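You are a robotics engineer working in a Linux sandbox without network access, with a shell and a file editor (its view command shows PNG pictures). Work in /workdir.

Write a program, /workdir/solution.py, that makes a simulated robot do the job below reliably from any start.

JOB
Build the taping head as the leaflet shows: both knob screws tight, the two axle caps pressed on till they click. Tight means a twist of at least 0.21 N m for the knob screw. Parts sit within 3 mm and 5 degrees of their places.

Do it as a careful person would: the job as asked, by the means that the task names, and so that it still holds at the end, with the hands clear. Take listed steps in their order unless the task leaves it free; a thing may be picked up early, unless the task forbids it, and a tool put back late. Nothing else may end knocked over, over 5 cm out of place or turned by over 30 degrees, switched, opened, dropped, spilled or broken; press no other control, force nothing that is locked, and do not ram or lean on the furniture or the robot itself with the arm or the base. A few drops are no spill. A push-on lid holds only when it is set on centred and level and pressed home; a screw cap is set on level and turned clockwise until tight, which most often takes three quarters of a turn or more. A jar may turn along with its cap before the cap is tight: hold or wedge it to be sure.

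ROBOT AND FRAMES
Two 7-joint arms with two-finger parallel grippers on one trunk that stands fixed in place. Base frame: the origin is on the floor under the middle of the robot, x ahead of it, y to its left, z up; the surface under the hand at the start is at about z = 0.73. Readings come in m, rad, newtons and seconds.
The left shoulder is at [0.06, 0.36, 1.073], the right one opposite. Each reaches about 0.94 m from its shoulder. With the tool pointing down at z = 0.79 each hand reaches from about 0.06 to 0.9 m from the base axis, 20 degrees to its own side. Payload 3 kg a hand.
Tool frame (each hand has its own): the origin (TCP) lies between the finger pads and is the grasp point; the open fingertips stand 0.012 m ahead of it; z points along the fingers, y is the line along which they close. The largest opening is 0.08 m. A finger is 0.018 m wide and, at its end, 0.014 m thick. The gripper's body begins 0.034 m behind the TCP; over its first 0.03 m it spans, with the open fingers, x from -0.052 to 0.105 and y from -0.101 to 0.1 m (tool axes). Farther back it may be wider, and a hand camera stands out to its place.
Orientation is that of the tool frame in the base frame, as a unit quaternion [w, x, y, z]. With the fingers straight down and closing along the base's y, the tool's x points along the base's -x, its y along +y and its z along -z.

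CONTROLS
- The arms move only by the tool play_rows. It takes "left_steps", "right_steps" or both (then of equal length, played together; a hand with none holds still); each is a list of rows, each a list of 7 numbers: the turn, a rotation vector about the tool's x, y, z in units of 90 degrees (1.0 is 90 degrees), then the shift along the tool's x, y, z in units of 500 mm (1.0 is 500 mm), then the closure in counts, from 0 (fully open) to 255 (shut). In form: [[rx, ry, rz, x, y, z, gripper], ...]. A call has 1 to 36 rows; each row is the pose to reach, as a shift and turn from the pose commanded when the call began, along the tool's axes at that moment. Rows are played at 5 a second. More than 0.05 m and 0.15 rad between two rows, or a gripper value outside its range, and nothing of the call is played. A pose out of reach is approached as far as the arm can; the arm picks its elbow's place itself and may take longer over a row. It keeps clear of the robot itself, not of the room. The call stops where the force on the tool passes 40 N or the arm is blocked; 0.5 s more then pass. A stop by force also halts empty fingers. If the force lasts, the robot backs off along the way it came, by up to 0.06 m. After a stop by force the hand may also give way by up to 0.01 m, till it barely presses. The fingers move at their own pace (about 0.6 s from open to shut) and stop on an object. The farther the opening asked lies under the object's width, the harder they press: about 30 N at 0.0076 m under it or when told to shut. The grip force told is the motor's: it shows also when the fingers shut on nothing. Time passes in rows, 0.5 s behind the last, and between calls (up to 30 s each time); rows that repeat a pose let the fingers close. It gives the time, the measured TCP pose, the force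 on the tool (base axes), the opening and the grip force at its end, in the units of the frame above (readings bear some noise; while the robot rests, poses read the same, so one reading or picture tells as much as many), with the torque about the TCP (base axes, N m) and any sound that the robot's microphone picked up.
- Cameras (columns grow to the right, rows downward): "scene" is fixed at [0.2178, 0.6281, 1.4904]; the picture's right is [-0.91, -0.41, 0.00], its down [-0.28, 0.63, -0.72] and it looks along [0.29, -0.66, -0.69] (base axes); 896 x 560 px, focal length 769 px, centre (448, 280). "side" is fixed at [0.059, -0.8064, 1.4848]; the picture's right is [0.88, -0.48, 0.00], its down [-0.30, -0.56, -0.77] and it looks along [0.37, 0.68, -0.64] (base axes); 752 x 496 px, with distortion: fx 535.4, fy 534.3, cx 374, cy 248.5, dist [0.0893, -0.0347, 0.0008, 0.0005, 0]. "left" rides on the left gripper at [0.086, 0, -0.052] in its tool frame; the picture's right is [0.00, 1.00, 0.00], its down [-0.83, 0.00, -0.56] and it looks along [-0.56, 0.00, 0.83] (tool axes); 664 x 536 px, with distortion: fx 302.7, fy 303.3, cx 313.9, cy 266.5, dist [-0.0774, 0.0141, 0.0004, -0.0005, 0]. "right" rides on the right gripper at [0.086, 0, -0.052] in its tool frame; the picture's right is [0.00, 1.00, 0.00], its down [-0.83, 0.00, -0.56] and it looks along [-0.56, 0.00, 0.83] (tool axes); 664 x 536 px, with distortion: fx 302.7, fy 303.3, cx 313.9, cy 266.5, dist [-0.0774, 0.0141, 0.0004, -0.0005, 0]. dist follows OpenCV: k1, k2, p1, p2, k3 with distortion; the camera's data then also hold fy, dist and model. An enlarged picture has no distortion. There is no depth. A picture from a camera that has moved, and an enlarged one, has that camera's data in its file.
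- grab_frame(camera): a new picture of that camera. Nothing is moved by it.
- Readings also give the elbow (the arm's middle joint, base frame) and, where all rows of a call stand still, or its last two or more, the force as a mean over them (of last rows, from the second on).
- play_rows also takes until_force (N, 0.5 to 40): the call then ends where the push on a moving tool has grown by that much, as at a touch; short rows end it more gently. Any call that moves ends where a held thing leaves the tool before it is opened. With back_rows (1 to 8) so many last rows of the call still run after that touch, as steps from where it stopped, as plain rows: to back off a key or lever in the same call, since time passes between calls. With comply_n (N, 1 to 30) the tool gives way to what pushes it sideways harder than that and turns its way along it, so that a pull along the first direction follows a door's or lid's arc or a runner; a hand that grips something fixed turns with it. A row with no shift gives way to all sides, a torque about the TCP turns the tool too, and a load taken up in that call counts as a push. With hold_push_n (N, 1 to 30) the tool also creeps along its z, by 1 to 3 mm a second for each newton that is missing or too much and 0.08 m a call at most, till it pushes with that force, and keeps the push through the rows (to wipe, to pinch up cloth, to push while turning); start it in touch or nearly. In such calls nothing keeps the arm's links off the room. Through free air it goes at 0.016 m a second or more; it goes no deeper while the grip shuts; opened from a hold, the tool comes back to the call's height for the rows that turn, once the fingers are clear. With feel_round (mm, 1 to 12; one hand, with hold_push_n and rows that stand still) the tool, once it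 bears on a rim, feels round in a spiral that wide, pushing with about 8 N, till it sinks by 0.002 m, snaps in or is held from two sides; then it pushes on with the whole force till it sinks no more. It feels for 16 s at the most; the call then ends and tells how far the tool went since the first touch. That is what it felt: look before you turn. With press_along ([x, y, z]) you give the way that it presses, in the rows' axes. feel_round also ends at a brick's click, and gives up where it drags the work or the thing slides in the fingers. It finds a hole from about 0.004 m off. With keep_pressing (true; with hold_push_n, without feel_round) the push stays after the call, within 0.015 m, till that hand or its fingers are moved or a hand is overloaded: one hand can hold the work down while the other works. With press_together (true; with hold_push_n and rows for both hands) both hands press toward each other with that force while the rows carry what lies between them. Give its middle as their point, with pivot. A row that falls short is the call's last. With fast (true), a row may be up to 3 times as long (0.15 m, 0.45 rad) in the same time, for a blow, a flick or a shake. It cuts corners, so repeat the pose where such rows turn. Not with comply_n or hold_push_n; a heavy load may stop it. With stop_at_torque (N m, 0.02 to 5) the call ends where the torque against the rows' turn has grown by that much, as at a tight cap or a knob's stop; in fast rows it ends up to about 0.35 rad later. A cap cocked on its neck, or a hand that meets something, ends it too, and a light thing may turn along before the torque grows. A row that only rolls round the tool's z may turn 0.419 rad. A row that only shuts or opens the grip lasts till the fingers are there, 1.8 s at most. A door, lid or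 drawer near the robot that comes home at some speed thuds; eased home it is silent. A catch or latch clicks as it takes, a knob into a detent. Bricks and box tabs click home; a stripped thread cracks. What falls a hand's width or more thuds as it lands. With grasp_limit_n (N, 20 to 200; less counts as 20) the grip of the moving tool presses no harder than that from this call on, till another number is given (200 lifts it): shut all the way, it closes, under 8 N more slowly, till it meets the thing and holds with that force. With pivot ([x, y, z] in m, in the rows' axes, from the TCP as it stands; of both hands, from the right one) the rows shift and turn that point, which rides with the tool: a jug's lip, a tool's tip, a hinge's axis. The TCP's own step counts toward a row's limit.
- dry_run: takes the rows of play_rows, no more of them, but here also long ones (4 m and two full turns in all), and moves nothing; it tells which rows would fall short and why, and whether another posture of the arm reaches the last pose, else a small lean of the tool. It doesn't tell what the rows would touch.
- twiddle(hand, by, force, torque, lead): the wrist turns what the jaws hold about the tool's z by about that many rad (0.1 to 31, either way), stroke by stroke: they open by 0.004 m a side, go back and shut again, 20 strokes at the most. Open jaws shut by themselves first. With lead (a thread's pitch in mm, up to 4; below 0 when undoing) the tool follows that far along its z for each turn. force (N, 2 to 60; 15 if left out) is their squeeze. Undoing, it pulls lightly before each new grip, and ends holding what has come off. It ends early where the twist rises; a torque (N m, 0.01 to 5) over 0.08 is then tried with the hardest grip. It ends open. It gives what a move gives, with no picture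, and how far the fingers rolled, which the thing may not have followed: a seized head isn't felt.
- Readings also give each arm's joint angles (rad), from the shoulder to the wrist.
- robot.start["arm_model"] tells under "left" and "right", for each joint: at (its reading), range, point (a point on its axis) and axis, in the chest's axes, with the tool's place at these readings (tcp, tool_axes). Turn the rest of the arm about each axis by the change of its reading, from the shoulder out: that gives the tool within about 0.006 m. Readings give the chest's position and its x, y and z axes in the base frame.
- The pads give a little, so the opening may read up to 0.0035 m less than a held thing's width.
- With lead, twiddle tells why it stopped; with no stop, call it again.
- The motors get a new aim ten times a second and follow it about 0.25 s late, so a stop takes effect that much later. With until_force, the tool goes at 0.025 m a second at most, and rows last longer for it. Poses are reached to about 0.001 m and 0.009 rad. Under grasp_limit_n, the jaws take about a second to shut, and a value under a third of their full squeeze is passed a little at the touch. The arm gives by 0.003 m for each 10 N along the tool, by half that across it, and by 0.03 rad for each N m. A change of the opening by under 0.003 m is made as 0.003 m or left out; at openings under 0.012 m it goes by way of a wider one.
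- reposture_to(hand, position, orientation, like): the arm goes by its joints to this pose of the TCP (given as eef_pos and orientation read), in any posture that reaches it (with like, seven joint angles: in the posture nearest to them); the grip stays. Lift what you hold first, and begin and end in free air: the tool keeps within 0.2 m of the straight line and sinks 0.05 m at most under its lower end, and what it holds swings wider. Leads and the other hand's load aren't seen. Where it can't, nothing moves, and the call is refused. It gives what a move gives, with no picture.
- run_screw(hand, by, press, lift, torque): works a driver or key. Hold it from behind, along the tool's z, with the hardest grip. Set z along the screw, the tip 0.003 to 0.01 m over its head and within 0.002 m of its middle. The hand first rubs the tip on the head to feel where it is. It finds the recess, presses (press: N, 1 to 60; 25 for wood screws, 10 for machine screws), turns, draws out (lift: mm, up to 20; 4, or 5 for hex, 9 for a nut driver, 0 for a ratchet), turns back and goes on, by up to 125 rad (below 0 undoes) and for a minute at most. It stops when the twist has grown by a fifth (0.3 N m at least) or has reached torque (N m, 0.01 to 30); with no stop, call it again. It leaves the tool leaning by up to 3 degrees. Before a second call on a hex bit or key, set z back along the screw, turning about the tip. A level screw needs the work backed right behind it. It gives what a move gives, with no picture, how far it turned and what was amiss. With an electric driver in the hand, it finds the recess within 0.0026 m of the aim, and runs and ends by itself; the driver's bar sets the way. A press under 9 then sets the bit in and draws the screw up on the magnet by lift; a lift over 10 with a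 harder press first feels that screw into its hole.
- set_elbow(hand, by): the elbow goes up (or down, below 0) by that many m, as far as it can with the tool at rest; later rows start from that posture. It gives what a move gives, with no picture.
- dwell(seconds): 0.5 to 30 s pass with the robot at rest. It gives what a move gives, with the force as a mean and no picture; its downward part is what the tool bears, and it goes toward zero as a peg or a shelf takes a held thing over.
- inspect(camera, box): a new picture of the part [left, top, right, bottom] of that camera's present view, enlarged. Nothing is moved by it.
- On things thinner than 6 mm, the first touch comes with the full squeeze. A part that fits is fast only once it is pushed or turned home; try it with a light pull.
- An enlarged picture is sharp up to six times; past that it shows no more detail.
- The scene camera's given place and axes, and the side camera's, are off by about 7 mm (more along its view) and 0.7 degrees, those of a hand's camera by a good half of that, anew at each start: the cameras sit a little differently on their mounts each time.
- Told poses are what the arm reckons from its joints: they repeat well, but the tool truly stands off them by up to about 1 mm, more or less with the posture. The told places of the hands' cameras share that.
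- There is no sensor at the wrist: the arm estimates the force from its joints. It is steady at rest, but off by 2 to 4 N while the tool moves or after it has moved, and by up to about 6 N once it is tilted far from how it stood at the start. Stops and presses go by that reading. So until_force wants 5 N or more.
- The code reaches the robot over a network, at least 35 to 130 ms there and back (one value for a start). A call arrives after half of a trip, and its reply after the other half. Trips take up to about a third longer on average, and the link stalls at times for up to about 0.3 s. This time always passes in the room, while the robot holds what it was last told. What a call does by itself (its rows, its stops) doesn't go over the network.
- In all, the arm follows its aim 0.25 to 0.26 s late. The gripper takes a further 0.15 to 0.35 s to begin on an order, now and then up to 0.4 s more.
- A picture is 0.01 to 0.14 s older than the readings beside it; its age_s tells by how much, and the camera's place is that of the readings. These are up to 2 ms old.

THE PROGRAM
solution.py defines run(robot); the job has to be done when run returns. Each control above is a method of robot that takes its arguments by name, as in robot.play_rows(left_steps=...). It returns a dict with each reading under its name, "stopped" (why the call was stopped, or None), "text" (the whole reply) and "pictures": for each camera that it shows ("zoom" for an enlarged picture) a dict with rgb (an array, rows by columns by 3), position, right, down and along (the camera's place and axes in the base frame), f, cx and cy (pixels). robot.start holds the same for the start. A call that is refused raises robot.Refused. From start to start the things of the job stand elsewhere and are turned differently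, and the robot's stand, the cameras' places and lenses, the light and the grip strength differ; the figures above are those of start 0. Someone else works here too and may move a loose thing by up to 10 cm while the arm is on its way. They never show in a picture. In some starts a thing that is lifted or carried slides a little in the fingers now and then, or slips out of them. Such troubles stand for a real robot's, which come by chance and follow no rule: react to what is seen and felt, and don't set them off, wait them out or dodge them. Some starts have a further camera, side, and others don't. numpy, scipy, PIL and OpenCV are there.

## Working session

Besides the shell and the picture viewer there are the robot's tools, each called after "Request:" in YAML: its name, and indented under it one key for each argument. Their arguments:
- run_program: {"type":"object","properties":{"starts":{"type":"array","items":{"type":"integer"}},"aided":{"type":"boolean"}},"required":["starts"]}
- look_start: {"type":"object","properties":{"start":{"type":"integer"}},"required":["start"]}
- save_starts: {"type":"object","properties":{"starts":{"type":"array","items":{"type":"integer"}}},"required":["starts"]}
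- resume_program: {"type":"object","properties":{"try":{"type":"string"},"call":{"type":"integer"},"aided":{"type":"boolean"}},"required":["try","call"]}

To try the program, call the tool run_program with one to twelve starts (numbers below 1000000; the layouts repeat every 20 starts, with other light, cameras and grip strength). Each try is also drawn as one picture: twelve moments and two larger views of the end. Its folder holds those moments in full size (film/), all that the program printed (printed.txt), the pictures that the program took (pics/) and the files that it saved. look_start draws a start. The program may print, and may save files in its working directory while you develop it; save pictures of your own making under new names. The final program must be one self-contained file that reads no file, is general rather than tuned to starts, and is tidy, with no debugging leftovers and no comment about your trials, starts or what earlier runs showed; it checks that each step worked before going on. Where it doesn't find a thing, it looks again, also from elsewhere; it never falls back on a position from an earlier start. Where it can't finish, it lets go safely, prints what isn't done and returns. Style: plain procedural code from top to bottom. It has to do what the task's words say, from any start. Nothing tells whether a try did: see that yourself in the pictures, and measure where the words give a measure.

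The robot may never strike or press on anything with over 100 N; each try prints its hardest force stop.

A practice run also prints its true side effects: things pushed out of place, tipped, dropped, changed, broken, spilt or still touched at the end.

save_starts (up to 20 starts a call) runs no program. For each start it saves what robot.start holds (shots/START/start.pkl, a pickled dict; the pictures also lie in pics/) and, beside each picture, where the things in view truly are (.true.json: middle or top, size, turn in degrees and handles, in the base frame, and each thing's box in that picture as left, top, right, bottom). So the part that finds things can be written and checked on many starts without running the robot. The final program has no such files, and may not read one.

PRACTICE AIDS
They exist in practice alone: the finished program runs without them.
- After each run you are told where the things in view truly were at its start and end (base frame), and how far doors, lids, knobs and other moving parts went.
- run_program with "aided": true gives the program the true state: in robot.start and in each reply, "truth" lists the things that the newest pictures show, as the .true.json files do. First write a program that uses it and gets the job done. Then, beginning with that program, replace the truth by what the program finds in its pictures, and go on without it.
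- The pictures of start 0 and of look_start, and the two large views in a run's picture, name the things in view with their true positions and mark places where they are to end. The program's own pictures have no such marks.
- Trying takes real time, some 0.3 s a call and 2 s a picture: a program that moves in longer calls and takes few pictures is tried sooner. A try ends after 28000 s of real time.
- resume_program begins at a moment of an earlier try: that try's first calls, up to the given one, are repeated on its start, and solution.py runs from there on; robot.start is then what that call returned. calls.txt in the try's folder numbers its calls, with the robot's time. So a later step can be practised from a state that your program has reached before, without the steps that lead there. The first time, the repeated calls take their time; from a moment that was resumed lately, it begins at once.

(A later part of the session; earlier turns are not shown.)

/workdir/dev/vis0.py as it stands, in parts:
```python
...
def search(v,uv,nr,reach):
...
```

```bash
cd /workdir; cat dev/w.py; cat dev/sum.py; cat dev/ed.py; ls -d */ | head -20; cat /tmp/s2.txt /tmp/s3.txt | grep -c .; grep -h FAIL /tmp/s2.txt /tmp/s3.txt; pgrep -af python
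```

```text
# ---- development wrapper
import pickle, time, sys, functools, traceback, os
np.set_printoptions(precision=4, suppress=True, linewidth=200)
DEV = {"calls": 0, "t": 0, "depth": 0, "pics": 0, "truth": []}
RESUME = None
STOP_AFTER = None
MAX_CALLS = 900
KINDS = {'head frame':'head','spacer sleeve':'sleeve','guide roller':'guide','wiper roller':'wiper','press roller':'press','flanged bush':'bush','tape chute':'chute','cover plate':'plate','knob screw':'screw','axle cap':'cap'}
_print = print
_log = open("log.txt", "w")
def say(*a):
    _print(f"[{DEV['calls']} {DEV['t']:.0f}s]" + " " * DEV["depth"], *a, file=_log, flush=True)
class Proxy:
    def __init__(self, robot):
        self.r, self.start, self.Refused = robot, robot.start, robot.Refused
    def __getattr__(self, name):
        def call(**k):
            DEV["calls"] += 1
            if DEV["calls"] > MAX_CALLS: raise RuntimeError("too many calls")
            try: reply = getattr(self.r, name)(**k)
            except self.r.Refused as e:
                say("REFUSED", name, str(e)[:300]); raise
            DEV["t"] = reply.get("time", DEV["t"])
            if name in ("inspect", "grab_frame"): DEV["pic"] = list(reply["pictures"].values())[0]
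            if reply.get("truth"): DEV["truth"] = reply["truth"]
            lines = [l for l in reply["text"].split("\n") if l and not l.startswith(("stops so far", "left_", "right_", "chest", "time", "left joints", "right joints"))]
            h = k.get("hand") or ("left" if "left_steps" in k else "right")
            if name == "dry_run":
                if "every row is in reach" not in reply["text"]: say("dry", h, reply["text"][:160].replace("\n", " "))
            elif name not in ("inspect", "grab_frame") and (name != "play_rows" or reply["stopped"] or len(k) > 1 or "ound" in reply["text"] or "out of reach" in reply["text"] or "hear" in reply["text"]):
                say(name, {a: b for a, b in k.items() if not a.endswith("steps")}, "|", " / ".join(lines)[:600], "| F", reply[h + "_wrist_force"], "M", reply[h + "_moment"], "gap", reply[h + "_finger_gap"], "z", reply[h + "_eef_pos"][2])
            return reply
        return call
def brief(a):
    if isinstance(a, dict) and "kind" in a: return f"{a['kind']}@{middle(a).round(3)}"
    if isinstance(a, np.ndarray) and a.shape == (4, 4): return f"{a[:3,3].round(4)}y{heading(a[:2,1])/DEG-90:.0f}t{lean(a)/DEG:.1f}"
    if isinstance(a, (list, tuple)): return "(" + ", ".join(brief(x) for x in a[:5]) + ")"
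    if isinstance(a, dict): return "{}"
    if isinstance(a, Proxy): return ""
    return str(a)
def traced(name, enter=True):
    f = globals()[name]
    def g(*a, **k):
        if enter: say(">", name, *[brief(x) for x in a])
        DEV["depth"] += 1; t0 = time.process_time()
        try: r = f(*a, **k)
        finally: DEV["depth"] -= 1
        say("<", name, "=", brief(r), f"cpu{time.process_time()-t0:.1f}")
        return r
    globals()[name] = g
_fit = fit
def overlay(view, kind, T, others, name):
    im = np.clip(view["image"][:, :, ::-1], 0, 255).astype(np.uint8).copy()
    e = visible_edges(kind, T, view, others)
    for u, v in project(view, carry(T, e[:, :3])): cv2.circle(im, (int(u * 16), int(v * 16)), 14, (255, 0, 255), -1, cv2.LINE_AA, 4)
    cv2.imwrite(name, im, [cv2.IMWRITE_JPEG_QUALITY, 80])
    return len(e)
def fit(kind, start, views, freedom, reach, others=(), axes=np.eye(3)):
    T, share = _fit(kind, start, views, freedom, reach, others, axes)
    who = sys._getframe(1).f_code.co_name
    if who not in ("<genexpr>", "<listcomp>", "measure_grip", "calibrate", "find", "find_easel") and (who != "gone" or share < 0.55) or who == "<genexpr>" and sys._getframe(4).f_code.co_name == "gap_over" and start[2, 3] < sys._getframe(4).f_locals["place"][2, 3] + 1e-4:
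        m = MODELS[kind]["middle"]
        d = (carry(T, m) - carry(start, m)) @ axes / MM
        r = Rotation.from_matrix(axes.T @ T[:3, :3] @ start[:3, :3].T @ axes).as_rotvec() / DEG
        n = overlay(views[0], kind, T, others, f"o{DEV['calls']:04d}_{kind.replace(' ', '')}.jpg")
        say(f"fit {who.replace('<genexpr>', 'seated')} {kind} share {share:.2f} n{n} d{d.round(1)} r{r.round(1)}")
    return T, share
for _n in ("take", "put", "look_for", "set_aside", "leave", "take_stock", "tighten", "click_on", "tip_frame", "shift_head", "rake"): traced(_n)
for _n in ("next_move", "calibrate", "gap_over", "finish", "line_up", "grasp", "confirmed"): traced(_n, False)
DROPS = {}
_clearest = clearest
def clearest(fits):
    r = _clearest(fits)
    if sys._getframe(1).f_code.co_name == "measure_thing": say(f"  MULTI {r[1]:.2f} d{((r[0][:3,3]-sys._getframe(1).f_locals['thing']['T'][:3,3])/MM).round(1)}")
    return r
_measure_grip = measure_grip
def measure_grip(robot, hand):
    arm = ARMS[hand]; thing = arm["held"]; before = thing["T"]; m = MODELS[thing["kind"]]["middle"]
    _measure_grip(robot, hand)
    axes = arm["tool"][:3, :3]
    d = (carry(thing["T"], m) - carry(before, m)) @ axes / MM
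    r = Rotation.from_matrix(axes.T @ thing["T"][:3, :3] @ before[:3, :3].T @ axes).as_rotvec() / DEG
    near = [t for t in DEV["truth"] if norm(np.array(t["centre"]) - middle(thing)) < 0.03 and KINDS.get(t["name"], "?") in thing["kind"]]
    tr = f"TRUE d{((np.array(near[0]['centre']) - middle(thing)) @ axes / MM).round(1)} tilt {near[0]['tilt']} vs {tilt_of(thing['T']):.1f}" if near else ""
    share = support(thing["kind"], thing["T"], [DEV["view"]])
    n = overlay(DEV["view"], thing["kind"], thing["T"], (), f"o{DEV['calls']:04d}_{thing['kind'].replace(' ', '')}.jpg")
    say(f"fit grip {thing['kind']} share {share:.2f} n{n} d{d.round(1)} r{r.round(1)}", tr)
_look = look
def look(*a, **k):
    DEV["view"] = _look(*a, **k); return DEV["view"]
_take = take
def take(robot, hand, thing, grip):
    r = _take(robot, hand, thing, grip)
    drop = DROPS.pop(DEV.get("step"), None) if r else None
    if isinstance(drop, float):
        arm = ARMS[hand]; make_room(robot, hand)
        goal = head()["T"] @ pose(np.array(STEPS[DEV["step"]][1]) * MM)
        T = arm["tool"].copy(); T[:2, 3] += drop * (goal[:2, 3] - thing["T"][:2, 3])
        way = between(arm["tool"], T, 0.03); rows = rows_for(hand, way + [T] * 3)
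        for row in rows[-5:]: row[6] = max(0, int(255 * (1 - (arm["opening"] + 0.02) / 0.08)))
        read_arms(robot.play_rows(**{hand + "_steps": rows[-36:]})); arm["closure"] = rows[-1][6]
        say("FORCED DROP", thing["kind"]); let_go(robot, hand); look_for(robot, [thing]); return False
    if drop:
        arm = ARMS[hand]; tilt, height = drop
        T = arm["tool"] @ pose(rotation=turn("y", tilt * DEG))
        move(robot, hand, aloft(T, boxes_of(hand)))
        T = raised(T, TABLE_Z + height - lowest(T, boxes_of(hand)))
        feel(robot, hand, T)
        say("FORCED DROP", thing["kind"]); set_jaws(robot, hand, arm["opening"] + 0.02); let_go(robot, hand); look_for(robot, [thing]); return False
    return r
OFFSETS = {}
_line_up = line_up
def line_up(robot, hand, host, seat):
    goal = _line_up(robot, hand, host, seat)
    if goal is not None: say("residual", ((ARMS[hand]["held"]["T"][:3, 3] - goal[:3, 3]) / MM).round(1))
    o = OFFSETS.pop(DEV.get("step"), None) if goal is not None and host is head() else None
    if o:
        S = pose([o[0] * MM, o[1] * MM, 0]); move(robot, hand, S @ ARMS[hand]["tool"], rest=3); goal = S @ goal; say("OFFSET", o)
    return goal
_lower = lower
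def lower(robot, hand, goal, hole):
    r = _lower(robot, hand, goal, hole); say("lowered", r, ((ARMS[hand]["held"]["T"][:3, 3] - goal[:3, 3]) / MM).round(1)); return r
_travel = travel
def travel(robot, hand, target):
    r = _travel(robot, hand, target)
    if not r: say("travel FAILED", hand, brief(target), "at", brief(ARMS[hand]["tool"]))
    return r
_find = find
def find(kind, *a, **k):
    r = _find(kind, *a, **k)
    if DEV.get("step") is not None:
        pickle.dump((kind, [{q: v[q] for q in v if q != "hsv"} for v in a[0][:3]], a[1:], ARMS, MODELS["head"], DEV["truth"]), open(f"find{DEV['calls']}.pkl", "wb"))
    say("find", kind, [f"{middle(t).round(3)} {t['share']:.2f}/{t['score']:.2f} t{tilt_of(t['T']):.0f}" for t in r[:5]])
    if DEV.get("step") is not None: say("   truly", [(t["centre"], t["tilt"]) for t in DEV["truth"] if KINDS.get(t["name"], "?") in kind])
    return r
_fit_part = fit_part
def fit_part(robot, kind, place, drop):
    i = STEPS.index((kind, place, drop))
    if RESUME and i < RESUME[1]: return
    if STOP_AFTER is not None and i > STOP_AFTER: return
    pickle.dump((ARMS, THINGS, TABLE, MODELS["head"], DEV["calls"]), open(f"state{i}.pkl", "wb"))
    say(f"===== step {i} {kind}"); DEV["step"] = i
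    try: _fit_part(robot, kind, place, drop)
    except Trouble:
        pickle.dump((ARMS, THINGS, TABLE, MODELS["head"], DEV["calls"]), open("state99.pkl", "wb")); raise
_run, _set_up, _take_stock = run, set_up, take_stock
def set_up(robot):
    if not RESUME: return _set_up(robot)
    a, t, tb, MODELS["head"], DEV["calls"] = pickle.load(open(f"/workdir/runs/{RESUME[0]}/state{RESUME[1]}.pkl", "rb"))
    ARMS.update(a); THINGS[:] = t; TABLE.update(tb)
_fetch_early = fetch_early
def fetch_early(robot):
    if not RESUME: _fetch_early(robot)
def take_stock(robot):
    if not RESUME: _take_stock(robot)
def run(robot):
    try: _run(Proxy(robot))
    except Exception:
        say(traceback.format_exc()); _print(traceback.format_exc()[-700:])
    say("end")
DROPSETS = []
_su = set_up
def set_up(robot):
    if DROPSETS:
        DROPS.update(DROPSETS[int(sum(robot.start["left_joint angles"]) * 1000) % len(DROPSETS)]); say("DROPS", DROPS)
    _su(robot)
RANDOM_DROPS = 0
_su2 = set_up
def set_up(robot):
    if RANDOM_DROPS:
        g = np.random.default_rng(int(robot.start["pictures"]["left"]["rgb"].sum()) % 100000)
        steps = set(g.choice(15, RANDOM_DROPS, replace=False).tolist()) | ({10} if g.random() < 0.5 else set())
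        for i in steps: DROPS[i] = float(round(g.uniform(0.2, 0.9), 2)) if g.random() < 0.55 or i == 10 else (float(g.choice([0, 0, 15, -15])), round(g.uniform(0.03, 0.13), 3))
        say("DROPS", DROPS)
    _su2(robot)
LATE_DROPS = 0
_su3 = set_up
def set_up(robot):
    if LATE_DROPS:
        g = np.random.default_rng(int(robot.start["pictures"]["left"]["rgb"].sum()) % 100000)
        steps = set((8 + g.choice(7, LATE_DROPS, replace=False)).tolist()) | {int(g.choice([4, 5])), int(g.choice([12, 14]))}
        for i in steps: DROPS[i] = float(round(g.uniform(0.3, 1.0), 2)) if g.random() < 0.7 else (float(g.choice([0, 0, 15, -15])), round(g.uniform(0.03, 0.13), 3))
        say("DROPS", DROPS)
    _su3(robot)
FORCE = False
_grips_for = grips_for
def grips_for(kind, T, askew=False):
    g = _grips_for(kind, T, askew)
    return [x for x in g if abs(x[0, 1]) > 0.9] if FORCE and kind == "chute" and upright(T) and DEV.get("step") == 7 else g
_fp2 = fit_part
def fit_part(robot, kind, place, drop):
    if FORCE and STEPS.index((kind, place, drop)) == 12: shift_head(robot, things("cap")[0])
    _fp2(robot, kind, place, drop)

FOOT_DROPS = 0
FOOT = {}
_su4 = set_up
def set_up(robot):
    if FOOT_DROPS:
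        g = np.random.default_rng(int(robot.start["pictures"]["left"]["rgb"].sum()) % 100000)
        for i in g.choice([0, 1, 2, 3, 5, 6, 7, 8, 9, 12, 13, 14], FOOT_DROPS, replace=False).tolist(): FOOT[i] = g
        say("FOOT", list(FOOT))
    _su4(robot)
_take2 = take
def take(robot, hand, thing, grip):
    r = _take2(robot, hand, thing, grip)
    if not r or DEV.get("step") not in FOOT or not upright(thing["T"]): return r
    g = FOOT.pop(DEV["step"]); arm = ARMS[hand]; kind = thing["kind"]; E = things("easel")[0]["T"]
    make_room(robot, hand)
    away = unit(E[:3, 2] * [1, 1, 0]); shape = MODELS[kind]; tall = shape["height"] > 0.05
    points = np.vstack([skin_of(o) for o in without(thing)]); loose = np.vstack([skin_of(o) for o in without(thing, things("easel")[0])])
    best = None
    for _ in range(1500):
        fall = turn("z", g.choice([-1, 1]) * g.uniform(65, 90) * DEG if tall else g.uniform(-30, 30) * DEG) @ away
        R = Rotation.from_rotvec(np.cross(UP, fall) * g.uniform(*((46, 52) if kind in ("press", "chute") else (28, 36) if tall else (15, 45))) * DEG).as_matrix() @ turn("z", g.uniform(0, 7))
        T = pose(carry(E, [-0.1465, g.uniform(-0.17, 0.17), 0]), R)
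        T = raised(T, TABLE_Z + (0.001 if tall else g.uniform(0.001, 0.02)) - carry(T, shape["skin"])[:, 2].min())
        T = pose(away * (g.uniform(0.002, 0.005) - carry(inv(E) @ T, shape["skin"])[:, 2].min()) / 0.866) @ T
        tool = T @ arm["grip"]; boxes = hand_boxes(arm["opening"] + 0.012)
        if lowest(tool, boxes) < TABLE_Z + 0.003 or norm(loose[:, :2] - (T[:3, 3] + 0.03 * tall * fall)[:2]).min() < 0.055: continue
        if clearance(tool, boxes, points) < 0.004 or forearm_room(hand, tool) < 0: continue
        c = arm_cost(hand, tool[None])[0]
        if c < np.inf and in_reach(robot, hand, visit(kind, T, arm["grip"])): best = tool; break
    if best is None or not hover(robot, hand, best): say("NO FOOT DROP", kind); return r
    move(robot, hand, raised(best, 0.02)); feel(robot, hand, best)
    say("FORCED DROP at foot", kind); let_go(robot, hand); look_for(robot, [thing])
    say("FORCED gap to board", round(carry(inv(E), skin_of(thing))[:, 2].min() * 1000, 1), "tilt", round(tilt_of(thing["T"])))
    return False

_approach = approach
def approach(robot, ways, opening, points):
    r = _approach(robot, ways, opening, points)
    say("approach", r and (r[0], brief(r[1][0]), "z", r[1][0][:3, 2].round(2), "d", (r[1][-1] - r[1][0])[:2, 3].round(3))); return r
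_play = play
def play(robot, hand, poses, *a, **k):
    r = _play(robot, hand, poses, *a, **k)
    if things("easel"):
        g = forearm_gap(hand, ARMS[hand]["tool"])
        if g < 0.025 or "leant" in r["text"]:
            say("FOREARM", hand, round(g, 3), "LEANT" * ("leant" in r["text"]), brief(ARMS[hand]["tool"]))
            if "leant" in r["text"]: pickle.dump((hand, ARMS, THINGS, MODELS["head"], r[hand + "_joint angles"]), open(f"leant{DEV['calls']}.pkl", "wb"))
    return r
_hover = hover
def hover(robot, hand, T):
    r = _hover(robot, hand, T); g = forearm_gap(hand, T)
    if not r or g < 0.04: say("HOVER", hand, r, round(g, 3), brief(T))
    return r

TOPPLE = []
EXTRA = 2
_fe5 = fetch_early
def fetch_early(robot):
    _fe5(robot)
    if not TOPPLE or DEV.get("step") is not None: return
    g = np.random.default_rng(int(robot.start["pictures"]["left"]["rgb"].sum()) % 100000)
    extra = [("press", 0, (70,)), ("cap", 0, (70, 160)), ("upper bush", 0, (62, 135)), ("wiper", 0, (70,)), ("lower bush", 0, (70, 118.5)), ("chute", 0, (70,))]
    DEV["step"] = -1
    for kind, k, tilts in TOPPLE + [extra[i] for i in g.choice(len(extra), EXTRA, replace=False)]:
        thing = things(kind)[k]
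        for tilt in tilts:
            for attempt in range(3):
                places = [raised(T, 0.005) for T in free_places(thing, tilt)]
                plan = choose(robot, [thing], places); direct = bool(plan)
                if not plan:
                    places = free_places(thing, as_it_rests(thing)); plan = choose(robot, [thing], places)
                if plan and take(robot, plan[1], thing, inv(thing["T"]) @ plan[2]):
                    place = put(robot, plan[1], None, places)
                    if place is None and holds(plan[1]): set_aside(robot, plan[1])
                    else: leave(robot, plan[1], place)
                    if direct: break
            say("TOPPLED", kind, tilt, "->", round(tilt_of(thing["T"])))
import sys,glob,re
for d in sorted(sum((glob.glob(f'/workdir/runs/{a}*') for a in sys.argv[1:]),[])):
    L=open(d+'/log.txt').read().split('\n'); print('#####',d.split('/')[-1],L[-2][:40], '|', open(d+'/printed.txt').read().strip().replace('\n',' / ')[:200])
    step=''; n=0; L=[re.sub(r'\{.hold_push_n[^}]*\}|/ stopped in row 10.*measured one','hold_push',l) for l in L]
    for l in L:
        l=re.sub(r'the force on the tool changed by as much as was asked; the commanded pose now lies on the row.s line, as far along as the tool got','force',l)
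        if '=====' in l: step=l.split('step ')[1]; continue
        m=re.search(r'share ([0-9.]+) n\d+ d\[([^]]*)\] r\[([^]]*)\]',l); show=False
        if m:
            sh=float(m[1]); dd=max(abs(float(x)) for x in m[2].split()); rr=[abs(float(x)) for x in m[3].split()]
            show= sh<0.7 or dd>(4 if 'measure_thing' in l else 1.8) or max(rr[:2])>2
            if 'gone' in l: show=sh<0.35
        elif re.search(r'hold_push|> take .*(cap|screw)' if not step else r'hold_push|40 N|= False|put = None|gap_over = None|FORCED|MULTI|out of reach|FAILED|REFUSED|look_for  |tip_frame  |rake|approach|set_aside  |Error|File |dry |reposture',l): show=True
        elif 'find' in l and step: show=True
        elif 'stopped' in l and 'twiddle' not in l and not ('screw' in step and 'force |' in l): show=True
        elif 'twiddle' in l and 'stopped' in l and 'torque asked' not in l: show=True
        elif 'heard' in l and 'snap' not in l: show=True
        if show:
            n+=1
            if n<=int(__import__('os').environ.get('N',25)): print(' ',step,'|',re.sub(r'\s+',' ',l)[:230])
    if n>25: print('  ...',n)
def sub(f,a,b):
    p='/workdir/src/'+f if f[0].isdigit() else '/workdir/dev/'+f; s=open(p).read(); assert s.count(a)==1,(f,a[:60],s.count(a)); open(p,'w').write(s.replace(a,b))
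def func(f,name,new):
    p='/workdir/src/'+f; s=open(p).read(); i=s.index(f'def {name}('); j=s.find('\n\n\n',i)
    j=len(s)-1 if j<0 else j
    open(p,'w').write(s[:i]+new.strip('\n')+s[j:] if new else s[:i-3]+s[j:])
dev/
pics/
runs/
shots/
src/
start0/
264
213 3 ['early-screw', '@0', 'FAIL upper bush'] 33
235 13 ['early-cap', '@0', 'screw*:7.2', 'FAIL cap'] 20
237 15 ['screw*:7.8', 'FAIL cap'] 25
266 7 ['FAIL screw'] 29
299 16 ['early-screw', '@0', 'FAIL cap'] 24
326 4 ['FAIL screw'] 22
489 19 ['early-cap', '@0', 'FAIL screw'] 22
491 7 ['early-screw', 'early-screw', '@0', 'FAIL cap'] 28
502 4 ['FAIL cap'] 23
```

```bash
cd /workdir/runs; python - <<'E'
import glob,re
for d in sorted(glob.glob('04[78]_start*')):
    L=open(d+'/log.txt').read().split('\n'); out=[]
    for l in L:
        if '> tighten' in l: out.append('||')
        if ' twiddle ' in l:
            m=re.search(r"'by': (\d+), 'torque': ([0-9.]+)",l); z=float(l.split(' z ')[-1])
            why='T' if 'torque asked' in l else ('S'+re.search(r'about ([0-9.]+) N m',l)[1] if re.search(r'about ([0-9.]+) N m',l) else ('N' if 'nothing' in l else '-'))
            out.append(f"{m[1]}:{why}@{z*1000-800:.1f}")
    print(d[-3:],' '.join(out))
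E
grep -m3 -h ' twiddle ' 047_start184/log.txt | cut -c1-700; grep -h ' twiddle ' 04[78]*/log.txt | grep -m2 'about' | cut -c1-800
```

```text
184 31:-@40.5 31:T@38.7 2:T@38.6 31:-@38.4 31:T@35.8 2:T@35.8
185 31:-@39.9 31:T@38.3 2:T@38.3 31:-@39.6 31:S0.30@38.2 2:T@38.1
186 31:-@40.4 31:T@38.1 2:-@38.3 2:T@38.0 31:-@39.5 31:T@36.8 2:T@36.8
187 31:-@41.0 31:T@39.6 2:T@39.7 31:-@40.0 31:T@37.3 2:T@37.4
188 31:-@41.1 31:T@40.1 2:-@39.7 2:T@39.8 31:-@40.8 31:T@40.0 2:-@40.1 2:T@40.1
189 31:-@41.2 31:T@40.2 2:T@40.3 31:-@41.9 31:T@40.5 2:T@40.5
190 31:-@39.3 31:T@36.7 2:T@36.6 31:-@39.2 31:T@38.0 2:T@38.1
191 31:-@42.1 31:T@39.5 2:T@39.3 31:-@41.0 31:T@40.4 2:T@40.3
192 31:-@40.9 31:T@37.5 2:T@37.5 31:-@39.5 31:T@38.0 2:T@37.9
193 31:-@40.7 31:T@40.2 2:T@40.2 31:-@39.9 31:T@39.4 2:T@39.4
194 31:-@41.0 31:T@39.1 2:T@39.0 31:-@40.4 31:T@38.4 2:T@38.5
195 31:-@40.5 31:T@38.3 2:T@38.2 31:-@38.8 31:T@35.1 2:T@35.1
196 31:-@39.0 31:T@36.9 2:-@37.0 2:T@36.9 31:-@40.9 31:T@38.9 2:T@38.9
197 31:-@39.9 31:T@37.6 2:T@38.1 31:-@40.1 31:T@37.8 2:-@37.9 2:T@37.9
198 31:-@40.3 31:T@37.4 2:T@37.2 31:-@40.5 31:T@39.0 2:T@39.0
199 31:-@38.9 31:T@36.9 2:T@36.9 31:-@40.8 31:T@38.7 2:T@38.8
200 31:-@39.0 31:T@37.5 2:T@37.5 31:-@39.4 31:T@38.3 2:T@38.3
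201 31:-@40.8 31:T@38.8 2:-@39.0 2:T@38.8 31:-@40.8 31:T@39.5 2:T@39.4
202 31:-@40.7 31:T@37.9 2:T@38.0 31:-@39.6 31:T@37.7 2:T@37.8
203 31:-@40.6 31:T@38.7 2:T@38.6 31:-@40.1 31:T@38.4 2:T@38.4
204 31:-@39.2 31:T@37.6 2:T@37.6 31:-@41.4 31:T@39.4 2:-@39.5 2:-@39.6 2:T@39.6
205 31:-@40.0 31:T@37.4 2:T@37.4 31:-@38.2 31:T@36.2 2:T@36.1
206 31:-@40.6 31:T@38.7 2:T@38.7 31:-@40.9 31:T@38.9 2:T@38.9
207 31:-@39.7 31:S0.32@38.1 2:T@38.1 31:-@40.3 31:T@37.9 2:T@38.0
[432 632s]  twiddle {'hand': 'right', 'by': 31, 'torque': 0.34, 'lead': 1.25} | fingers rolled: 18.85 / strokes: 7 | F [0.5, -0.2, 1.7] M [-0.03, -0.01, -0.1] gap 0.0422 z 0.8405
[433 693s]  twiddle {'hand': 'right', 'by': 31, 'torque': 0.34, 'lead': 1.25} | fingers rolled: 10.821 / strokes: 6 / stopped: the twist at the wrist rose to the torque asked for | F [0.6, -1.3, 2.0] M [0.09, 0.11, -0.12] gap 0.0422 z 0.8387
[434 707s]  twiddle {'hand': 'right', 'by': 2, 'torque': 0.34, 'lead': 1.25} | fingers rolled: 0.017 / strokes: 2 / stopped: the twist at the wrist rose to the torque asked for | F [0.9, -0.9, 1.0] M [0.1, 0.03, -0.07] gap 0.0413 z 0.8386
[541 962s]  twiddle {'hand': 'right', 'by': 31, 'torque': 0.34, 'lead': 1.25} | fingers rolled: 10.385 / strokes: 6 / stopped: it turns too hard, or the strokes slip, at about 0.30 N m | F [-1.5, -1.4, -0.5] M [-0.03, -0.22, -0.08] gap 0.0426 z 0.8382
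[476 757s]  twiddle {'hand': 'right', 'by': 31, 'torque': 0.34, 'lead': 1.25} | fingers rolled: 11.275 / strokes: 6 / stopped: it turns too hard, or the strokes slip, at about 0.32 N m | F [0.0, -0.3, -0.3] M [0.03, -0.02, -0.1] gap 0.0422 z 0.8381
```

```bash
cd /workdir/runs; ls -d 049_start212 049_start214 05[01]*; cat 049_start212/calls.txt | grep -n -B12 -A12 twiddle | cut -c1-150 | sed -n 1,90p; for d in 050* 051*; do echo "## $d"; cut -c1-330 $d/printed.txt | head -30; done
```

```text
049_start212
049_start214
050_start212
051_start214
454-454 700.2 s play_rows
455-455 703.4 s play_rows
456-456 703.5 s dry_run
457-457 703.6 s dry_run
458-458 707.6 s play_rows
459-459 707.8 s inspect
460-460 707.9 s inspect
461-461 709.8 s play_rows
462-462 709.9 s inspect
463-463 710.0 s inspect
464-464 711.7 s play_rows
465-465 714.0 s play_rows
466:466 777.3 s twiddle
467:467 854.2 s twiddle
468:468 915.0 s twiddle
469:469 943.2 s twiddle
470:470 963.8 s twiddle
471:471 973.8 s twiddle
472:472 990.1 s twiddle
473:473 1013.9 s twiddle
474-474 1014.7 s play_rows
475-475 1016.3 s play_rows
476-476 1016.4 s inspect
477-477 1016.8 s inspect
478-478 1017.5 s dry_run
479-479 1017.7 s dry_run
480-480 1019.0 s play_rows
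481-481 1019.1 s dry_run
482-482 1022.5 s play_rows
483-483 1022.6 s grab_frame
484-484 1022.8 s inspect
485-485 1025.0 s play_rows
--
555-555 1140.7 s play_rows
556-556 1143.9 s play_rows
557-557 1144.0 s dry_run
558-558 1144.1 s dry_run
559-559 1147.2 s play_rows
560-560 1147.3 s inspect
561-561 1147.4 s inspect
562-562 1149.3 s play_rows
563-563 1149.4 s inspect
564-564 1149.5 s inspect
565-565 1151.3 s play_rows
566-566 1153.7 s play_rows
567:567 1215.7 s twiddle
568:568 1272.8 s twiddle
569:569 1295.7 s twiddle
570:570 1318.8 s twiddle
571:571 1334.6 s twiddle
572-572 1335.8 s play_rows
573-573 1337.5 s play_rows
574-574 1337.6 s inspect
575-575 1338.0 s inspect
576-576 1339.3 s dry_run
577-577 1339.4 s dry_run
578-578 1340.4 s play_rows
579-579 1340.5 s dry_run
580-580 1345.7 s play_rows
581-581 1348.0 s play_rows
582-582 1348.1 s grab_frame
583-583 1348.2 s inspect
## 050_start212
31 0.34 ['fingers rolled: 18.85', 'strokes: 7'] [0.4767, 0.0596, 0.8464] 777.3
31 0.34 ['fingers rolled: 14.05', 'strokes: 7'] [0.4763, 0.0593, 0.848] 854.2
31 0.34 ['fingers rolled: 10.996', 'strokes: 6'] [0.4755, 0.061, 0.8469] 915.0
4 0.28 ['fingers rolled: 3.997', 'strokes: 3'] [0.4758, 0.0593, 0.847] 943.2
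4 0.28 ['fingers rolled: 0.14', 'strokes: 2', 'stopped: the twist at the wrist rose to the torque asked for'] [0.4757, 0.0589, 0.8475] 963.8
2 0.34 ['fingers rolled: 2.007', 'strokes: 2'] [0.4742, 0.0586, 0.8472] 973.8
2 0.34 ['fingers rolled: 2.007', 'strokes: 3'] [0.4752, 0.0606, 0.848] 990.1
2 0.34 ['fingers rolled: 2.007', 'strokes: 3'] [0.4746, 0.0594, 0.8491] 1013.9
## 051_start214
time: 896.6
left_eef_pos: [0.3406, 0.661, 1.0393]
left_orientation: [0.002, 0.001, 1.0, -0.003]
left_wrist_force: [-0.2, 0.0, 1.5]
left_moment: [0.09, 0.01, 0.01]
left_finger_gap: 0.0342
left_grip_force: 0.0
left_joint angles: [-2.587, 1.122, 1.993, 2.464, -0.969, 1.461, -0.059]
left_elbow: [-0.13,  [0.5098, 0.0027, 0.845] [0.3406, 0.661, 1.0393]
31 0.34 ['fingers rolled: 18.675', 'strokes: 7'] [0.5096, 0.0039, 0.8423] [-2.0, -0.1, -0.6] [-1.321, -1.218, 1.841, 1.892, 1.059, 1.257, 1.667] 961.0
31 0.34 ['fingers rolled: 7.226', 'strokes: 4', 'stopped: the grip shut on nothing'] [0.5074, 0.0064, 0.8538] [-1.3, -1.3, 0.2] [-1.48, -0.826, 2.122, 1.946, 0.635, 0.99, -0.927] 1009.6
31 0.34 ['fingers rolled: 0.0', 'strokes: 0', 'stopped: the jaws are shut, and hold nothing'] [0.5074, 0.0064, 0.8538] [-1.3, -1.4, 0.2] [-1.48, -0.826, 2.122, 1.946, 0.635, 0.99, -0.927] 1011.7
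4 0.28 ['fingers rolled: 0.0', 'strokes: 0', 'stopped: the jaws are shut, and hold nothing'] [0.5073, 0.0064, 0.8538] [-1.3, -1.4, 0.1] [-1.48, -0.826, 2.122, 1.946, 0.635, 0.99, -0.927] 1013.8
4 0.28 ['fingers rolled: 0.0', 'strokes: 0', 'stopped: the jaws are shut, and hold nothing'] [0.5073, 0.0065, 0.8538] [-1.4, -1.4, 0.0] [-1.48, -0.826, 2.122, 1.946, 0.635, 0.99, -0.927] 1015.8
4 0.28 ['fingers rolled: 0.0', 'strokes: 0', 'stopped: the jaws are shut, and hold nothing'] [0.5073, 0.0065, 0.8538] [-1.4, -1.2, 0.1] [-1.48, -0.826, 2.122, 1.946, 0.635, 0.99, -0.927] 1017.9
```

```bash
cd /workdir/runs; grep -n -B7 -A4 '40 N' 04[78]*/log.txt | cut -c1-420
```

```text
047_start187/log.txt-323-[445 622s] > put  right head@[ 0.49  -0.041  0.787] ([-0.098  -0.048   0.0774]y0t0.0)
047_start187/log.txt-324-[449 626s]   fit grip screw share 1.00 n97 d[-0.4 -0.6 -0.2] r[0. 0. 0.] 
047_start187/log.txt-325-[450 626s]   fit measure_thing head share 0.84 n714 d[-0.1  0.4  0.2] r[ 0.2 -0.2 -0. ]
047_start187/log.txt-326-[452 628s]   fit grip screw share 1.00 n97 d[-0.2  0.   0. ] r[ 0. -0. -0.] 
047_start187/log.txt-327-[453 628s]   fit measure_thing head share 0.85 n637 d[-0.2 -0.2  0. ] r[-0.  0.  0.]
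047_start187/log.txt-328-[454 630s]  < line_up = [ 0.3812 -0.0562  0.8076]y-268t0.2 cpu0.7
047_start187/log.txt-329-[454 630s]  residual [-0.3  0.6 21.7]
047_start187/log.txt:330:[455 632s]  play_rows {'until_force': 10} | stopped in row 9 (right hand): the force on the tool passed its limit at 40 N (the readings are from after the stop); the commanded pose is now the measured one | F [1.1, 0.0, 0.3] M [0.12, 0.12, -0.07] gap 0.0266 z 0.8437
047_start187/log.txt-331-[455 632s]  lowered True [-0.3 -0.2  2.6]
047_start187/log.txt-332-[455 632s] < put = [ 0.3812 -0.0562  0.8076]y-268t0.2 cpu0.7
047_start187/log.txt-333-[456 696s]  twiddle {'hand': 'right', 'by': 31, 'torque': 0.34, 'lead': 1.25} | fingers rolled: 19.024 / strokes: 7 | F [1.0, 0.0, -0.5] M [0.17, 0.31, -0.05] gap 0.0419 z 0.841
047_start187/log.txt-334-[457 765s]  twiddle {'hand': 'right', 'by': 31, 'torque': 0.34, 'lead': 1.25} | fingers rolled: 10.367 / strokes: 7 / stopped: the twist at the wrist rose to the torque asked for | F [1.6, 1.4, 0.6] M [-0.22, 0.3, -0.04] gap 0.0425 z 0.8396
--
047_start194/log.txt-394-[540 892s] > put  right head@[ 0.548 -0.153  0.788] ([0.098  0.048  0.0774]y0t0.0)
047_start194/log.txt-395-[544 895s]   fit grip screw share 0.95 n97 d[-0.   0.3  0.1] r[-0.  -0.1 -0. ] 
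047_start194/log.txt-396-[545 895s]   fit measure_thing head share 0.86 n709 d[ 0.3  0.3 -0.1] r[ 0.1 -0.  -0. ]
047_start194/log.txt-397-[547 898s]   fit grip screw share 0.99 n97 d[-0.2 -0.1 -0. ] r[-0. -0. -0.] 
047_start194/log.txt-398-[548 898s]   fit measure_thing head share 0.84 n701 d[ 0.   0.2 -0.1] r[-0. -0. -0.]
047_start194/log.txt-399-[549 899s]  < line_up = [ 0.596  -0.2509  0.8078]y60t0.0 cpu0.8
047_start194/log.txt-400-[549 899s]  residual [ 0.   0.6 21.7]
047_start194/log.txt:401:[550 902s]  play_rows {'until_force': 10} | stopped in row 9 (right hand): the force on the tool passed its limit at 40 N (the readings are from after the stop); the commanded pose is now the measured one | F [1.8, -0.9, 2.7] M [0.06, 0.26, -0.03] gap 0.0263 z 0.8435
047_start194/log.txt-402-[550 902s]  lowered True [-0.2  0.4  2.4]
047_start194/log.txt-403-[550 902s] < put = [ 0.596  -0.2509  0.8078]y60t0.0 cpu0.8
047_start194/log.txt-404-[551 967s]  twiddle {'hand': 'right', 'by': 31, 'torque': 0.34, 'lead': 1.25} | fingers rolled: 19.024 / strokes: 7 | F [1.7, 0.0, 0.3] M [0.04, 0.15, -0.16] gap 0.0415 z 0.8404
047_start194/log.txt-405-[552 1027s]  twiddle {'hand': 'right', 'by': 31, 'torque': 0.34, 'lead': 1.25} | fingers rolled: 10.821 / strokes: 6 / stopped: the twist at the wrist rose to the torque asked for | F [1.4, -0.2, 1.2] M [0.13, 0.26, -0.06] gap 0.0415 z 0.8384
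```

```bash
cd /workdir; sed -n 70,265p src/40_plan.py
```

```text
        strain = np.max([strain, folded, (span - 0.62) / 0.085], axis=0)
    strain = np.maximum(strain, 1.1 - forearm_room(hand, tools) / 0.025)
    crowding = np.maximum(0, 0.38 - norm(tools[:, :2, 3] - SHOULDER[OTHER[hand]][:2])) / 0.06
    nearest = np.min([distance_to(thing, wrist(hand, tools)) for thing in without(ARMS[hand]["held"])], axis=0)
    crowding += np.maximum(0, 0.06 + 0.08 * np.sin(lean(tools)) - nearest) / 0.05
    misses = np.zeros(len(tools))
    for T in (T for whose, T in MISSES if whose == hand):
        apart = [norm(tools[:, :2, 3] - T[:2, 3]) / 0.03, norm(tools[:, :3, 2] - T[:3, 2]) / 0.2,
                 norm(tools[:, :3, 1] - T[:3, 1]) / 0.7]
        misses += np.exp(-np.square(apart).sum(0))
    cost = 2 * strain ** 2 + crowding ** 2 + 0.1 * roll + (lean(tools) / (30 * DEG)) ** 2 + 3 * misses
    return np.where((strain < 1.1) & (misses < 1.7), cost, np.inf)


def rated(kind, poses, grip, points):
    """For each hand, the poses of a thing at which this grip keeps off the points, the cheapest first."""
    poses = np.array(poses)
    if kind in ROUND and lean(poses[0]) < 20 * DEG:
        poses = (poses[:, None] @ SPINS).reshape(-1, 4, 4)
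    boxes, tools = hand_boxes(opening_for(kind, grip)), poses @ grip
    shallow = norm(grip[:3, 3] - np.array(HOLDS[kind][0]) * MM) > 0.014
    by_the_ends = abs(grip[2, 1]) if kind in ROUND else abs(grip[0, 1]) * upright(poses[0])
    flaw = 0.7 * shallow + 6 * by_the_ends
    costs = np.array([arm_cost(hand, tools) + flaw for hand in HANDS])
    costs[:, (tools[:, 2, 2] > -np.cos(67 * DEG)) | (lowest(tools, boxes[:6]) < TABLE_Z + MM)
          | (lowest(tools, boxes[6:]) < TABLE_Z + 0.006)] = np.inf
    for i in np.nonzero(costs.min(0) < np.inf)[0]:
        costs[:, i] += room_cost(tools[i], boxes, points)
    return {hand: [(cost[i], poses[i]) for i in np.argsort(cost) if cost[i] < np.inf]
            for hand, cost in zip(HANDS, costs)}


def options(kind, starts, goals, others, straight=False):
    """Ways to take a thing from a start to a goal, as (hand, grip, rated starts, rated goals)."""
    ways, points = [], obstacles(others)
    for grip in grips_for(kind, starts[0], askew=abs(tilt_of(goals[0]) - tilt_of(starts[0])) < 10):
        if straight and lean(grip) > DEG:
            continue
        if len(starts) > len(goals) and not any(rated(kind, goals, grip, points).values()):
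            continue
        takes = rated(kind, starts, grip, points)
        if any(takes.values()):
            puts = rated(kind, goals, grip, points)
            ways += [(hand, grip, takes[hand], puts[hand]) for hand in HANDS if takes[hand] and puts[hand]]
    return ways


def unlike(choices):
    """The choices that differ clearly from the first."""
    first = choices[0][1]
    return [(cost, T) for cost, T in choices
            if norm(T[:3, 3] - first[:3, 3]) > 0.02 or norm(untwist(inv(first) @ T)[3:]) > 25 * DEG]


def visit(kind, T, grip):
    """The tool's way down to a thing at T and up again with it."""
    over = aloft(T @ grip, boxes_round(opening_for(kind, grip), kind, grip))
    return [over, T @ grip, over]


def aspects(thing):
    """A thing's pose, and the other way to read it if it lies and both its ends are alike."""
    T, height = thing["T"], MODELS[thing["kind"]]["height"]
    flip = pose(height * UP, turn("x" if thing["kind"] in ROUND else "y", np.pi))
    return [T] if upright(T) or height < 0.05 else [T, T @ flip]


def choose(robot, candidates, goals, straight=False):
    """The easiest way within reach to take one of the things to a goal: thing, hand and tool pose."""
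    ways = [(thing, *way) for thing in candidates if goals for T in aspects(thing)
            for way in options(thing["kind"], [T], goals, without(thing), straight)]
    for _ in range(60):
        ways = [way for way in ways if way[3] and way[4]]
        if not ways:
            break
        ways.sort(key=lambda w: w[3][0][0] + w[4][0][0] + 0.3 * is_parked(w[1]))
        thing, hand, grip, takes, puts = ways[0]
        make_room(robot, hand)
        fetch, bring = (visit(thing["kind"], choices[0][1], grip) for choices in (takes, puts))
        if not in_reach(robot, hand, fetch):
            takes[:] = unlike(takes)
        elif not in_reach(robot, hand, fetch + bring):
            puts[:] = unlike(puts)
        else:
            thing["T"] = takes[0][1]
            return thing, hand, thing["T"] @ grip
    return None


def as_it_rests(thing):
    """The tilt, of those at which its kind rests on the table, that is nearest to the thing's own."""
    return min((rest[0] for rest in RESTS[thing["kind"]]), key=lambda tilt: abs(tilt - tilt_of(thing["T"])))


def free_spots():
    """Roomy spots on the table, some for each hand and some for both."""
    grid = np.array(list(itertools.product(*(np.arange(a, b, 0.02) for a, b in TABLE["area"].T))))
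    room = cKDTree(obstacles(THINGS)[::3, :2]).query(grid)[0]
    grid, room = grid[room > 0.045], room[room > 0.045]
    awkward = [np.maximum(0, np.abs(norm(grid - SHOULDER[hand][:2]) - 0.52) - 0.08) for hand in HANDS]
    spots = []
    for effort in (*awkward, np.maximum(*awkward)):
        wanted = len(spots) + 3
        for spot in grid[np.argsort(effort - np.minimum(room, 0.2))]:
            if len(spots) < wanted and all(norm(spot - other) > 0.08 for other in spots):
                spots.append(spot)
    return spots


def free_places(thing, tilt):
    """Poses in which a thing may be put down on the table with this tilt."""
    kind = thing["kind"]
    spin = -heading(-thing["T"][2]) / DEG if kind == "chute" and tilt else 0
    yaws = [0] if kind in ROUND and abs(tilt - 90) > 70 else range(0, 360, 30)
    points = obstacles(without(thing))
    poses = [resting(kind, tilt, spot, yaw * DEG, spin) for spot in free_spots() for yaw in yaws]
    return [T for T in poses if clearance(T, MODELS[kind]["box"], points) > 0.015]


def stopovers(thing, tilt, goals):
    """Free places from which a thing is easily taken on to a goal."""
    places = free_places(thing, tilt)
    ways = options(thing["kind"], places, goals, without(thing)) if places and goals else []
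    if not ways:
        return []
    totals, poses = map(np.array, zip(*((cost + puts[0][0], T) for _, _, takes, puts in ways for cost, T in takes)))
    alike = slice(2 if thing["kind"] in ROUND else 0, 4)
    easy = poses[totals < totals.min() + 1.5][:, :, alike]
    return [place for place in places if np.abs(easy - place[:, alike]).max((1, 2)).min() < 1e-6]


def stages(thing, goals):
    """Places that bring a part nearer to its goal, the best first, each with the thing that they lie on."""
    kind, tilt = thing["kind"], as_it_rests(thing)
    stands = block_holes() if kind == "screw" else stopovers(thing, 0, goals)
    yield stands, things("block")[0] if kind == "screw" else None
    if upright(thing["T"]):
        return
    yield stopovers(thing, tilt, stands), None
    for lesser, height in TIPPED.get(kind, ()):
        if lesser < tilt - 10:
            tipped = [raised(T, height * MM) for T in free_places(thing, lesser)]
            yield tipped, None
            yield stopovers(thing, tilt, tipped[::2]), None


def is_on_frame(thing):
    return (np.abs(carry(inv(head()["T"]), middle(thing))[:2]) < [0.125, 0.075]).all()


def next_move(robot, kind, seat):
    """What to do next to get a part of this kind on its seat.

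    That is the move itself where it can be made. Else the part is stood up or
    taken to a better place first, or freed from the head or from a neighbour.
    Gives thing, hand, tool pose, the goals and the thing that they lie on.
    """
    goals = [head()["T"] @ seat]
    parts = sorted(things(kind), key=lambda thing: tilt_of(thing["T"]))
    plan = choose(robot, [thing for thing in parts if kind != "screw" or upright(thing["T"])], goals, kind == "screw")
    if plan:
        return *plan, goals, head()
    for thing in parts:
        for places, host in stages(thing, goals):
            plan = choose(robot, [thing], places)
            if plan:
                return *plan, places, host
    strays = [thing for thing in parts if is_on_frame(thing)]
    if strays and tip_frame(robot):
        look_for(robot, strays)
        return next_move(robot, kind, seat)
    for thing in parts:
        for blocker in blockers(thing):
            places = free_places(blocker, as_it_rests(blocker))
            places = [T for T in places if norm(T[:2, 3] - thing["T"][:2, 3]) > 0.14]
            plan = choose(robot, [blocker], places)
            if plan:
                return *plan, places, None
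    if any(free(robot, thing) for free in (rake, shift_head) for thing in parts):
        return next_move(robot, kind, seat)
    raise Trouble(f"no way was found to take the {NAMES[kind]} to its place")


def cost_to_take(thing, points):
    takes = (rated(thing["kind"], [thing["T"]], grip, points) for grip in grips_for(thing["kind"], thing["T"], True))
    return min((choices[0][0] for by_hand in takes for choices in by_hand.values() if choices), default=np.inf)


def blockers(thing):
    """The loose neighbours of a thing, first those without which it could be taken."""
    def distance(neighbour):
        return norm(skin_of(neighbour)[:, :2] - middle(thing)[:2]).min()

    near = [other for other in without(thing) if other["kind"] in HOLDS and distance(other) < 0.11
            and not (other["kind"] == "screw" and upright(other["T"]))]
    return sorted(near, key=lambda other: (cost_to_take(thing, obstacles(without(thing, other))), distance(other)))
```

```bash
cd /workdir/runs; python - <<'E'
import glob,re
for d in sorted(glob.glob('04[78]_start*')):
    L=open(d+'/log.txt').read().split('\n'); out=[]; step=''
    for i,l in enumerate(L):
        if '=====' in l: step=l
        if 'screw' in step and 'lowered' in l and i+2<len(L) and 'twiddle' in L[i+2]:
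            F=re.search(r'F \[(.*?)\]',L[i-1])
            out.append(l.split('lowered')[1]+(' F'+F[1].split(',')[2] if F else ' nostop'))
    print(d[-3:],out)
E
cat /workdir/dev/t71.py
```

```text
184 [' True [-0.2 -0.8  2.1] F 6.1', ' True [-0.1  0.1  2. ] F 3.3']
185 [' True [-0.1  0.1  1.9] F 5.1', ' True [-0.3  0.3  2.6] F 2.7']
186 [' True [-0.3 -0.3  1.9] F 4.3', ' True [-0.1 -0.   2.3] F 0.8']
187 [' True [-0.3 -0.2  2.6] F 0.3', ' True [0.2 0.1 1.8] F 5.4']
188 [' True [-0.9  0.3  2.5] F 1.6', ' True [-0.1  0.   2.4] F 1.2']
189 [' True [-0.8  0.   1.9] F -0.5', ' True [-0.3 -0.1  2.1] F 4.1']
190 [' True [-0.  -0.3  2. ] F 0.6', ' True [-0.3 -0.4  1.9] F 1.3']
191 [' True [ 0.5 -0.3  2.4] F -0.2', ' True [-0.1 -0.1  2.1] F 1.1']
192 [' True [-0.   0.1  2.7] F 5.6', ' True [ 0.2 -0.   2.2] F 3.5']
193 [' True [-0.1  0.5  2. ] F 6.5', ' True [ 0.2 -0.1  2.5] F 5.3']
194 [' True [0.  0.6 2.3] F 0.6', ' True [-0.2  0.4  2.4] F 2.7']
195 [' True [0.1 0.3 1.9] F 7.3', ' True [ 0.1 -0.1  1.9] F 4.8']
196 [' True [0.1 0.1 1.8] F -1.8', ' True [ 0.3 -0.2  2. ] F 7.5']
197 [' True [-0.  -0.1  1.9] F 1.5', ' True [ 0.  -0.1  2.4] F 3.5']
198 [' True [0.2 0.1 2. ] F 4.6', ' True [ 0.3 -0.7  2.3] F 6.0']
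199 [' True [-0.4  0.4  1.2] F 4.1', ' True [ 0.3 -0.4  2.4] F 5.6']
200 [' True [-0.2  0.2  2.1] F -1.2', ' True [ 0.4 -0.1  2.2] F -0.2']
201 [' True [ 0.1 -0.7  2.7] F 0.5', ' True [0.5 0.1 1.9] F 1.3']
202 [' True [0.3 0.4 2. ] F 6.4', ' True [-0.  -0.7  2. ] F 2.1']
203 [' True [-0.7  0.4  1.9] F 4.2', ' True [ 0.8 -0.1  2.2] F 3.9']
204 [' True [-0.3 -0.2  2. ] F 3.9', ' True [-0.4  0.2  2.6] F 8.1']
205 [' True [ 0.4 -0.2  2.1] F 7.2', ' True [-0.7  0.5  2. ] F 6.0']
206 [' True [-0.7  0.3  1.3] F 1.0', ' True [ 0.2 -0.2  2.1] F 1.4']
207 [' True [ 0.2 -0.2  1.7] F 1.0', ' True [ 0.4 -0.   1.6] F 3.6']
from h import *
import copy
core.in_reach=lambda *a: True
core.make_room=lambda *a: None
core.is_parked=lambda h: False
core.rake=lambda *a: False
core.shift_head=lambda *a: False
core.tip_frame=lambda *a: False
def cost(th,hand,tool,goals):
    grip=inv(th['T'])@tool; P=obstacles(without(th))
    a=rated(th['kind'],[th['T']],grip,P)[hand][0][0]; b=rated(th['kind'],goals,grip,P)[hand][0]
    return a+b[0],b[1],grip
def take(robot,hand,thing,grip):
    core.LAST=(thing,grip); return True
def set_aside(robot,hand):
    t,grip=core.LAST
    goals=block_holes() if t['kind']=='screw' else []
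    r=rated(t['kind'],goals,grip,obstacles(without(t)))[hand] if goals else []
    r=r or rated(t['kind'],free_places(t,as_it_rests(t)),grip,obstacles(without(t)))[hand]
    t['T']=r[0][1]; OUT.append('early-'+t['kind'])
core.take=take; core.set_aside=set_aside
L=pickle.load(open('layouts.pkl','rb'))
runs={int(d.split('start')[1])%20:os.path.basename(d) for d in sorted(glob.glob('/workdir/runs/04[78]_start*'))}
pool={True:[],False:[]}
for s,l in L.items():
    for k,c,_ in l['parts']:
        if k!='plate': pool[k in('screw','cap')].append((c[:2]-l['H'][:2,3]))
def make(seed):
    g=np.random.default_rng(seed); s=int(g.integers(20)); restore(runs[s],0); l=L[s]
    H,E=head(),things('easel')[0]
    sh=pose([g.uniform(-.015,.03),g.uniform(-.03,.03),0])
    for t in THINGS: t['T']=sh@t['T']; t.pop('sure',None)
    TABLE['area']=TABLE['area']+sh[:2,3]
    if g.random()<.4: H['T']=H['T']@pose(rotation=turn('z',np.pi))
    H['T']=H['T']@pose(rotation=turn('z',g.normal()*6*DEG))
    P=things('plate')[0]; P['T']=sh@l['P']@pose(rotation=turn('z',g.normal()*5*DEG+np.pi*g.integers(2)))
    placed=[H,E,P,things('block')[0]]; need={'head':.012,'easel':.02,'plate':.023,'block':.008}
    loose=[t for t in THINGS if not any(t is p for p in placed)]
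    near=min(c[0]-l['E'][0,3] for _,c,_ in l['parts'])+E['T'][0,3]
    for t in loose:
        k=t['kind']
        for n in range(3000):
            pl=pool[k in('screw','cap')]; xy=pl[g.integers(len(pl))]+g.uniform(-.03,.03,2)+H['T'][:2,3]
            if not max(near-.01,.22)<xy[0]<E['T'][0,3]+.03: continue
            t['T']=resting(k,65.5 if k=='screw' else 0,xy,g.uniform(0,7),0)
            sk=skin_of(t)[::3,:2]
            if all(cKDTree(skin_of(o)[::2,:2]).query(sk)[0].min()>need.get(o['kind'],.014)+.002 for o in placed) and (np.abs(carry(inv(H['T']),middle(t))[:2])>[.125,.075]).any() and distance_to(P,middle(t))>.02 and distance_to(E,middle(t))>.02: break
        placed.append(t)
    return s
if __name__=='__main__':
  for seed in range(int(sys.argv[1]),int(sys.argv[2])):
    s=make(seed); OUT=[]; t0=time.time()
    for n_,(kind,place,stop) in enumerate(STEPS):
        k_=len(OUT); fetch_early(None)
        if len(OUT)>k_: OUT.append(f'@{n_}')
        seat=pose(np.array(place)*MM)
        for n in range(8):
            try: th,hand,tool,goals,host=next_move(None,kind,raised(seat,stop*MM))
            except Trouble:
                OUT.append('FAIL '+kind); th=things(kind)[0]
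                pickle.dump((ARMS,THINGS,TABLE,MODELS['head'],n_),open(f'/tmp/fail{seed}_{n_}.pkl','wb')); break
            c,G,grip=cost(th,hand,tool,goals)
            if c>6 or (host is not head() and kind!='screw'): OUT.append(f"{th['kind']}{'' if host is head() else '*'}:{c:.1f}")
            if host is head(): break
            th['T']=G
        else: OUT.append('FAIL loop '+kind); th=things(kind)[0]
        MODELS['head']=joined(MODELS['head'],MODELS[kind],seat[:3,3]); THINGS[:]=without(th)
    print(seed,s,OUT,round(time.time()-t0),flush=True)
```

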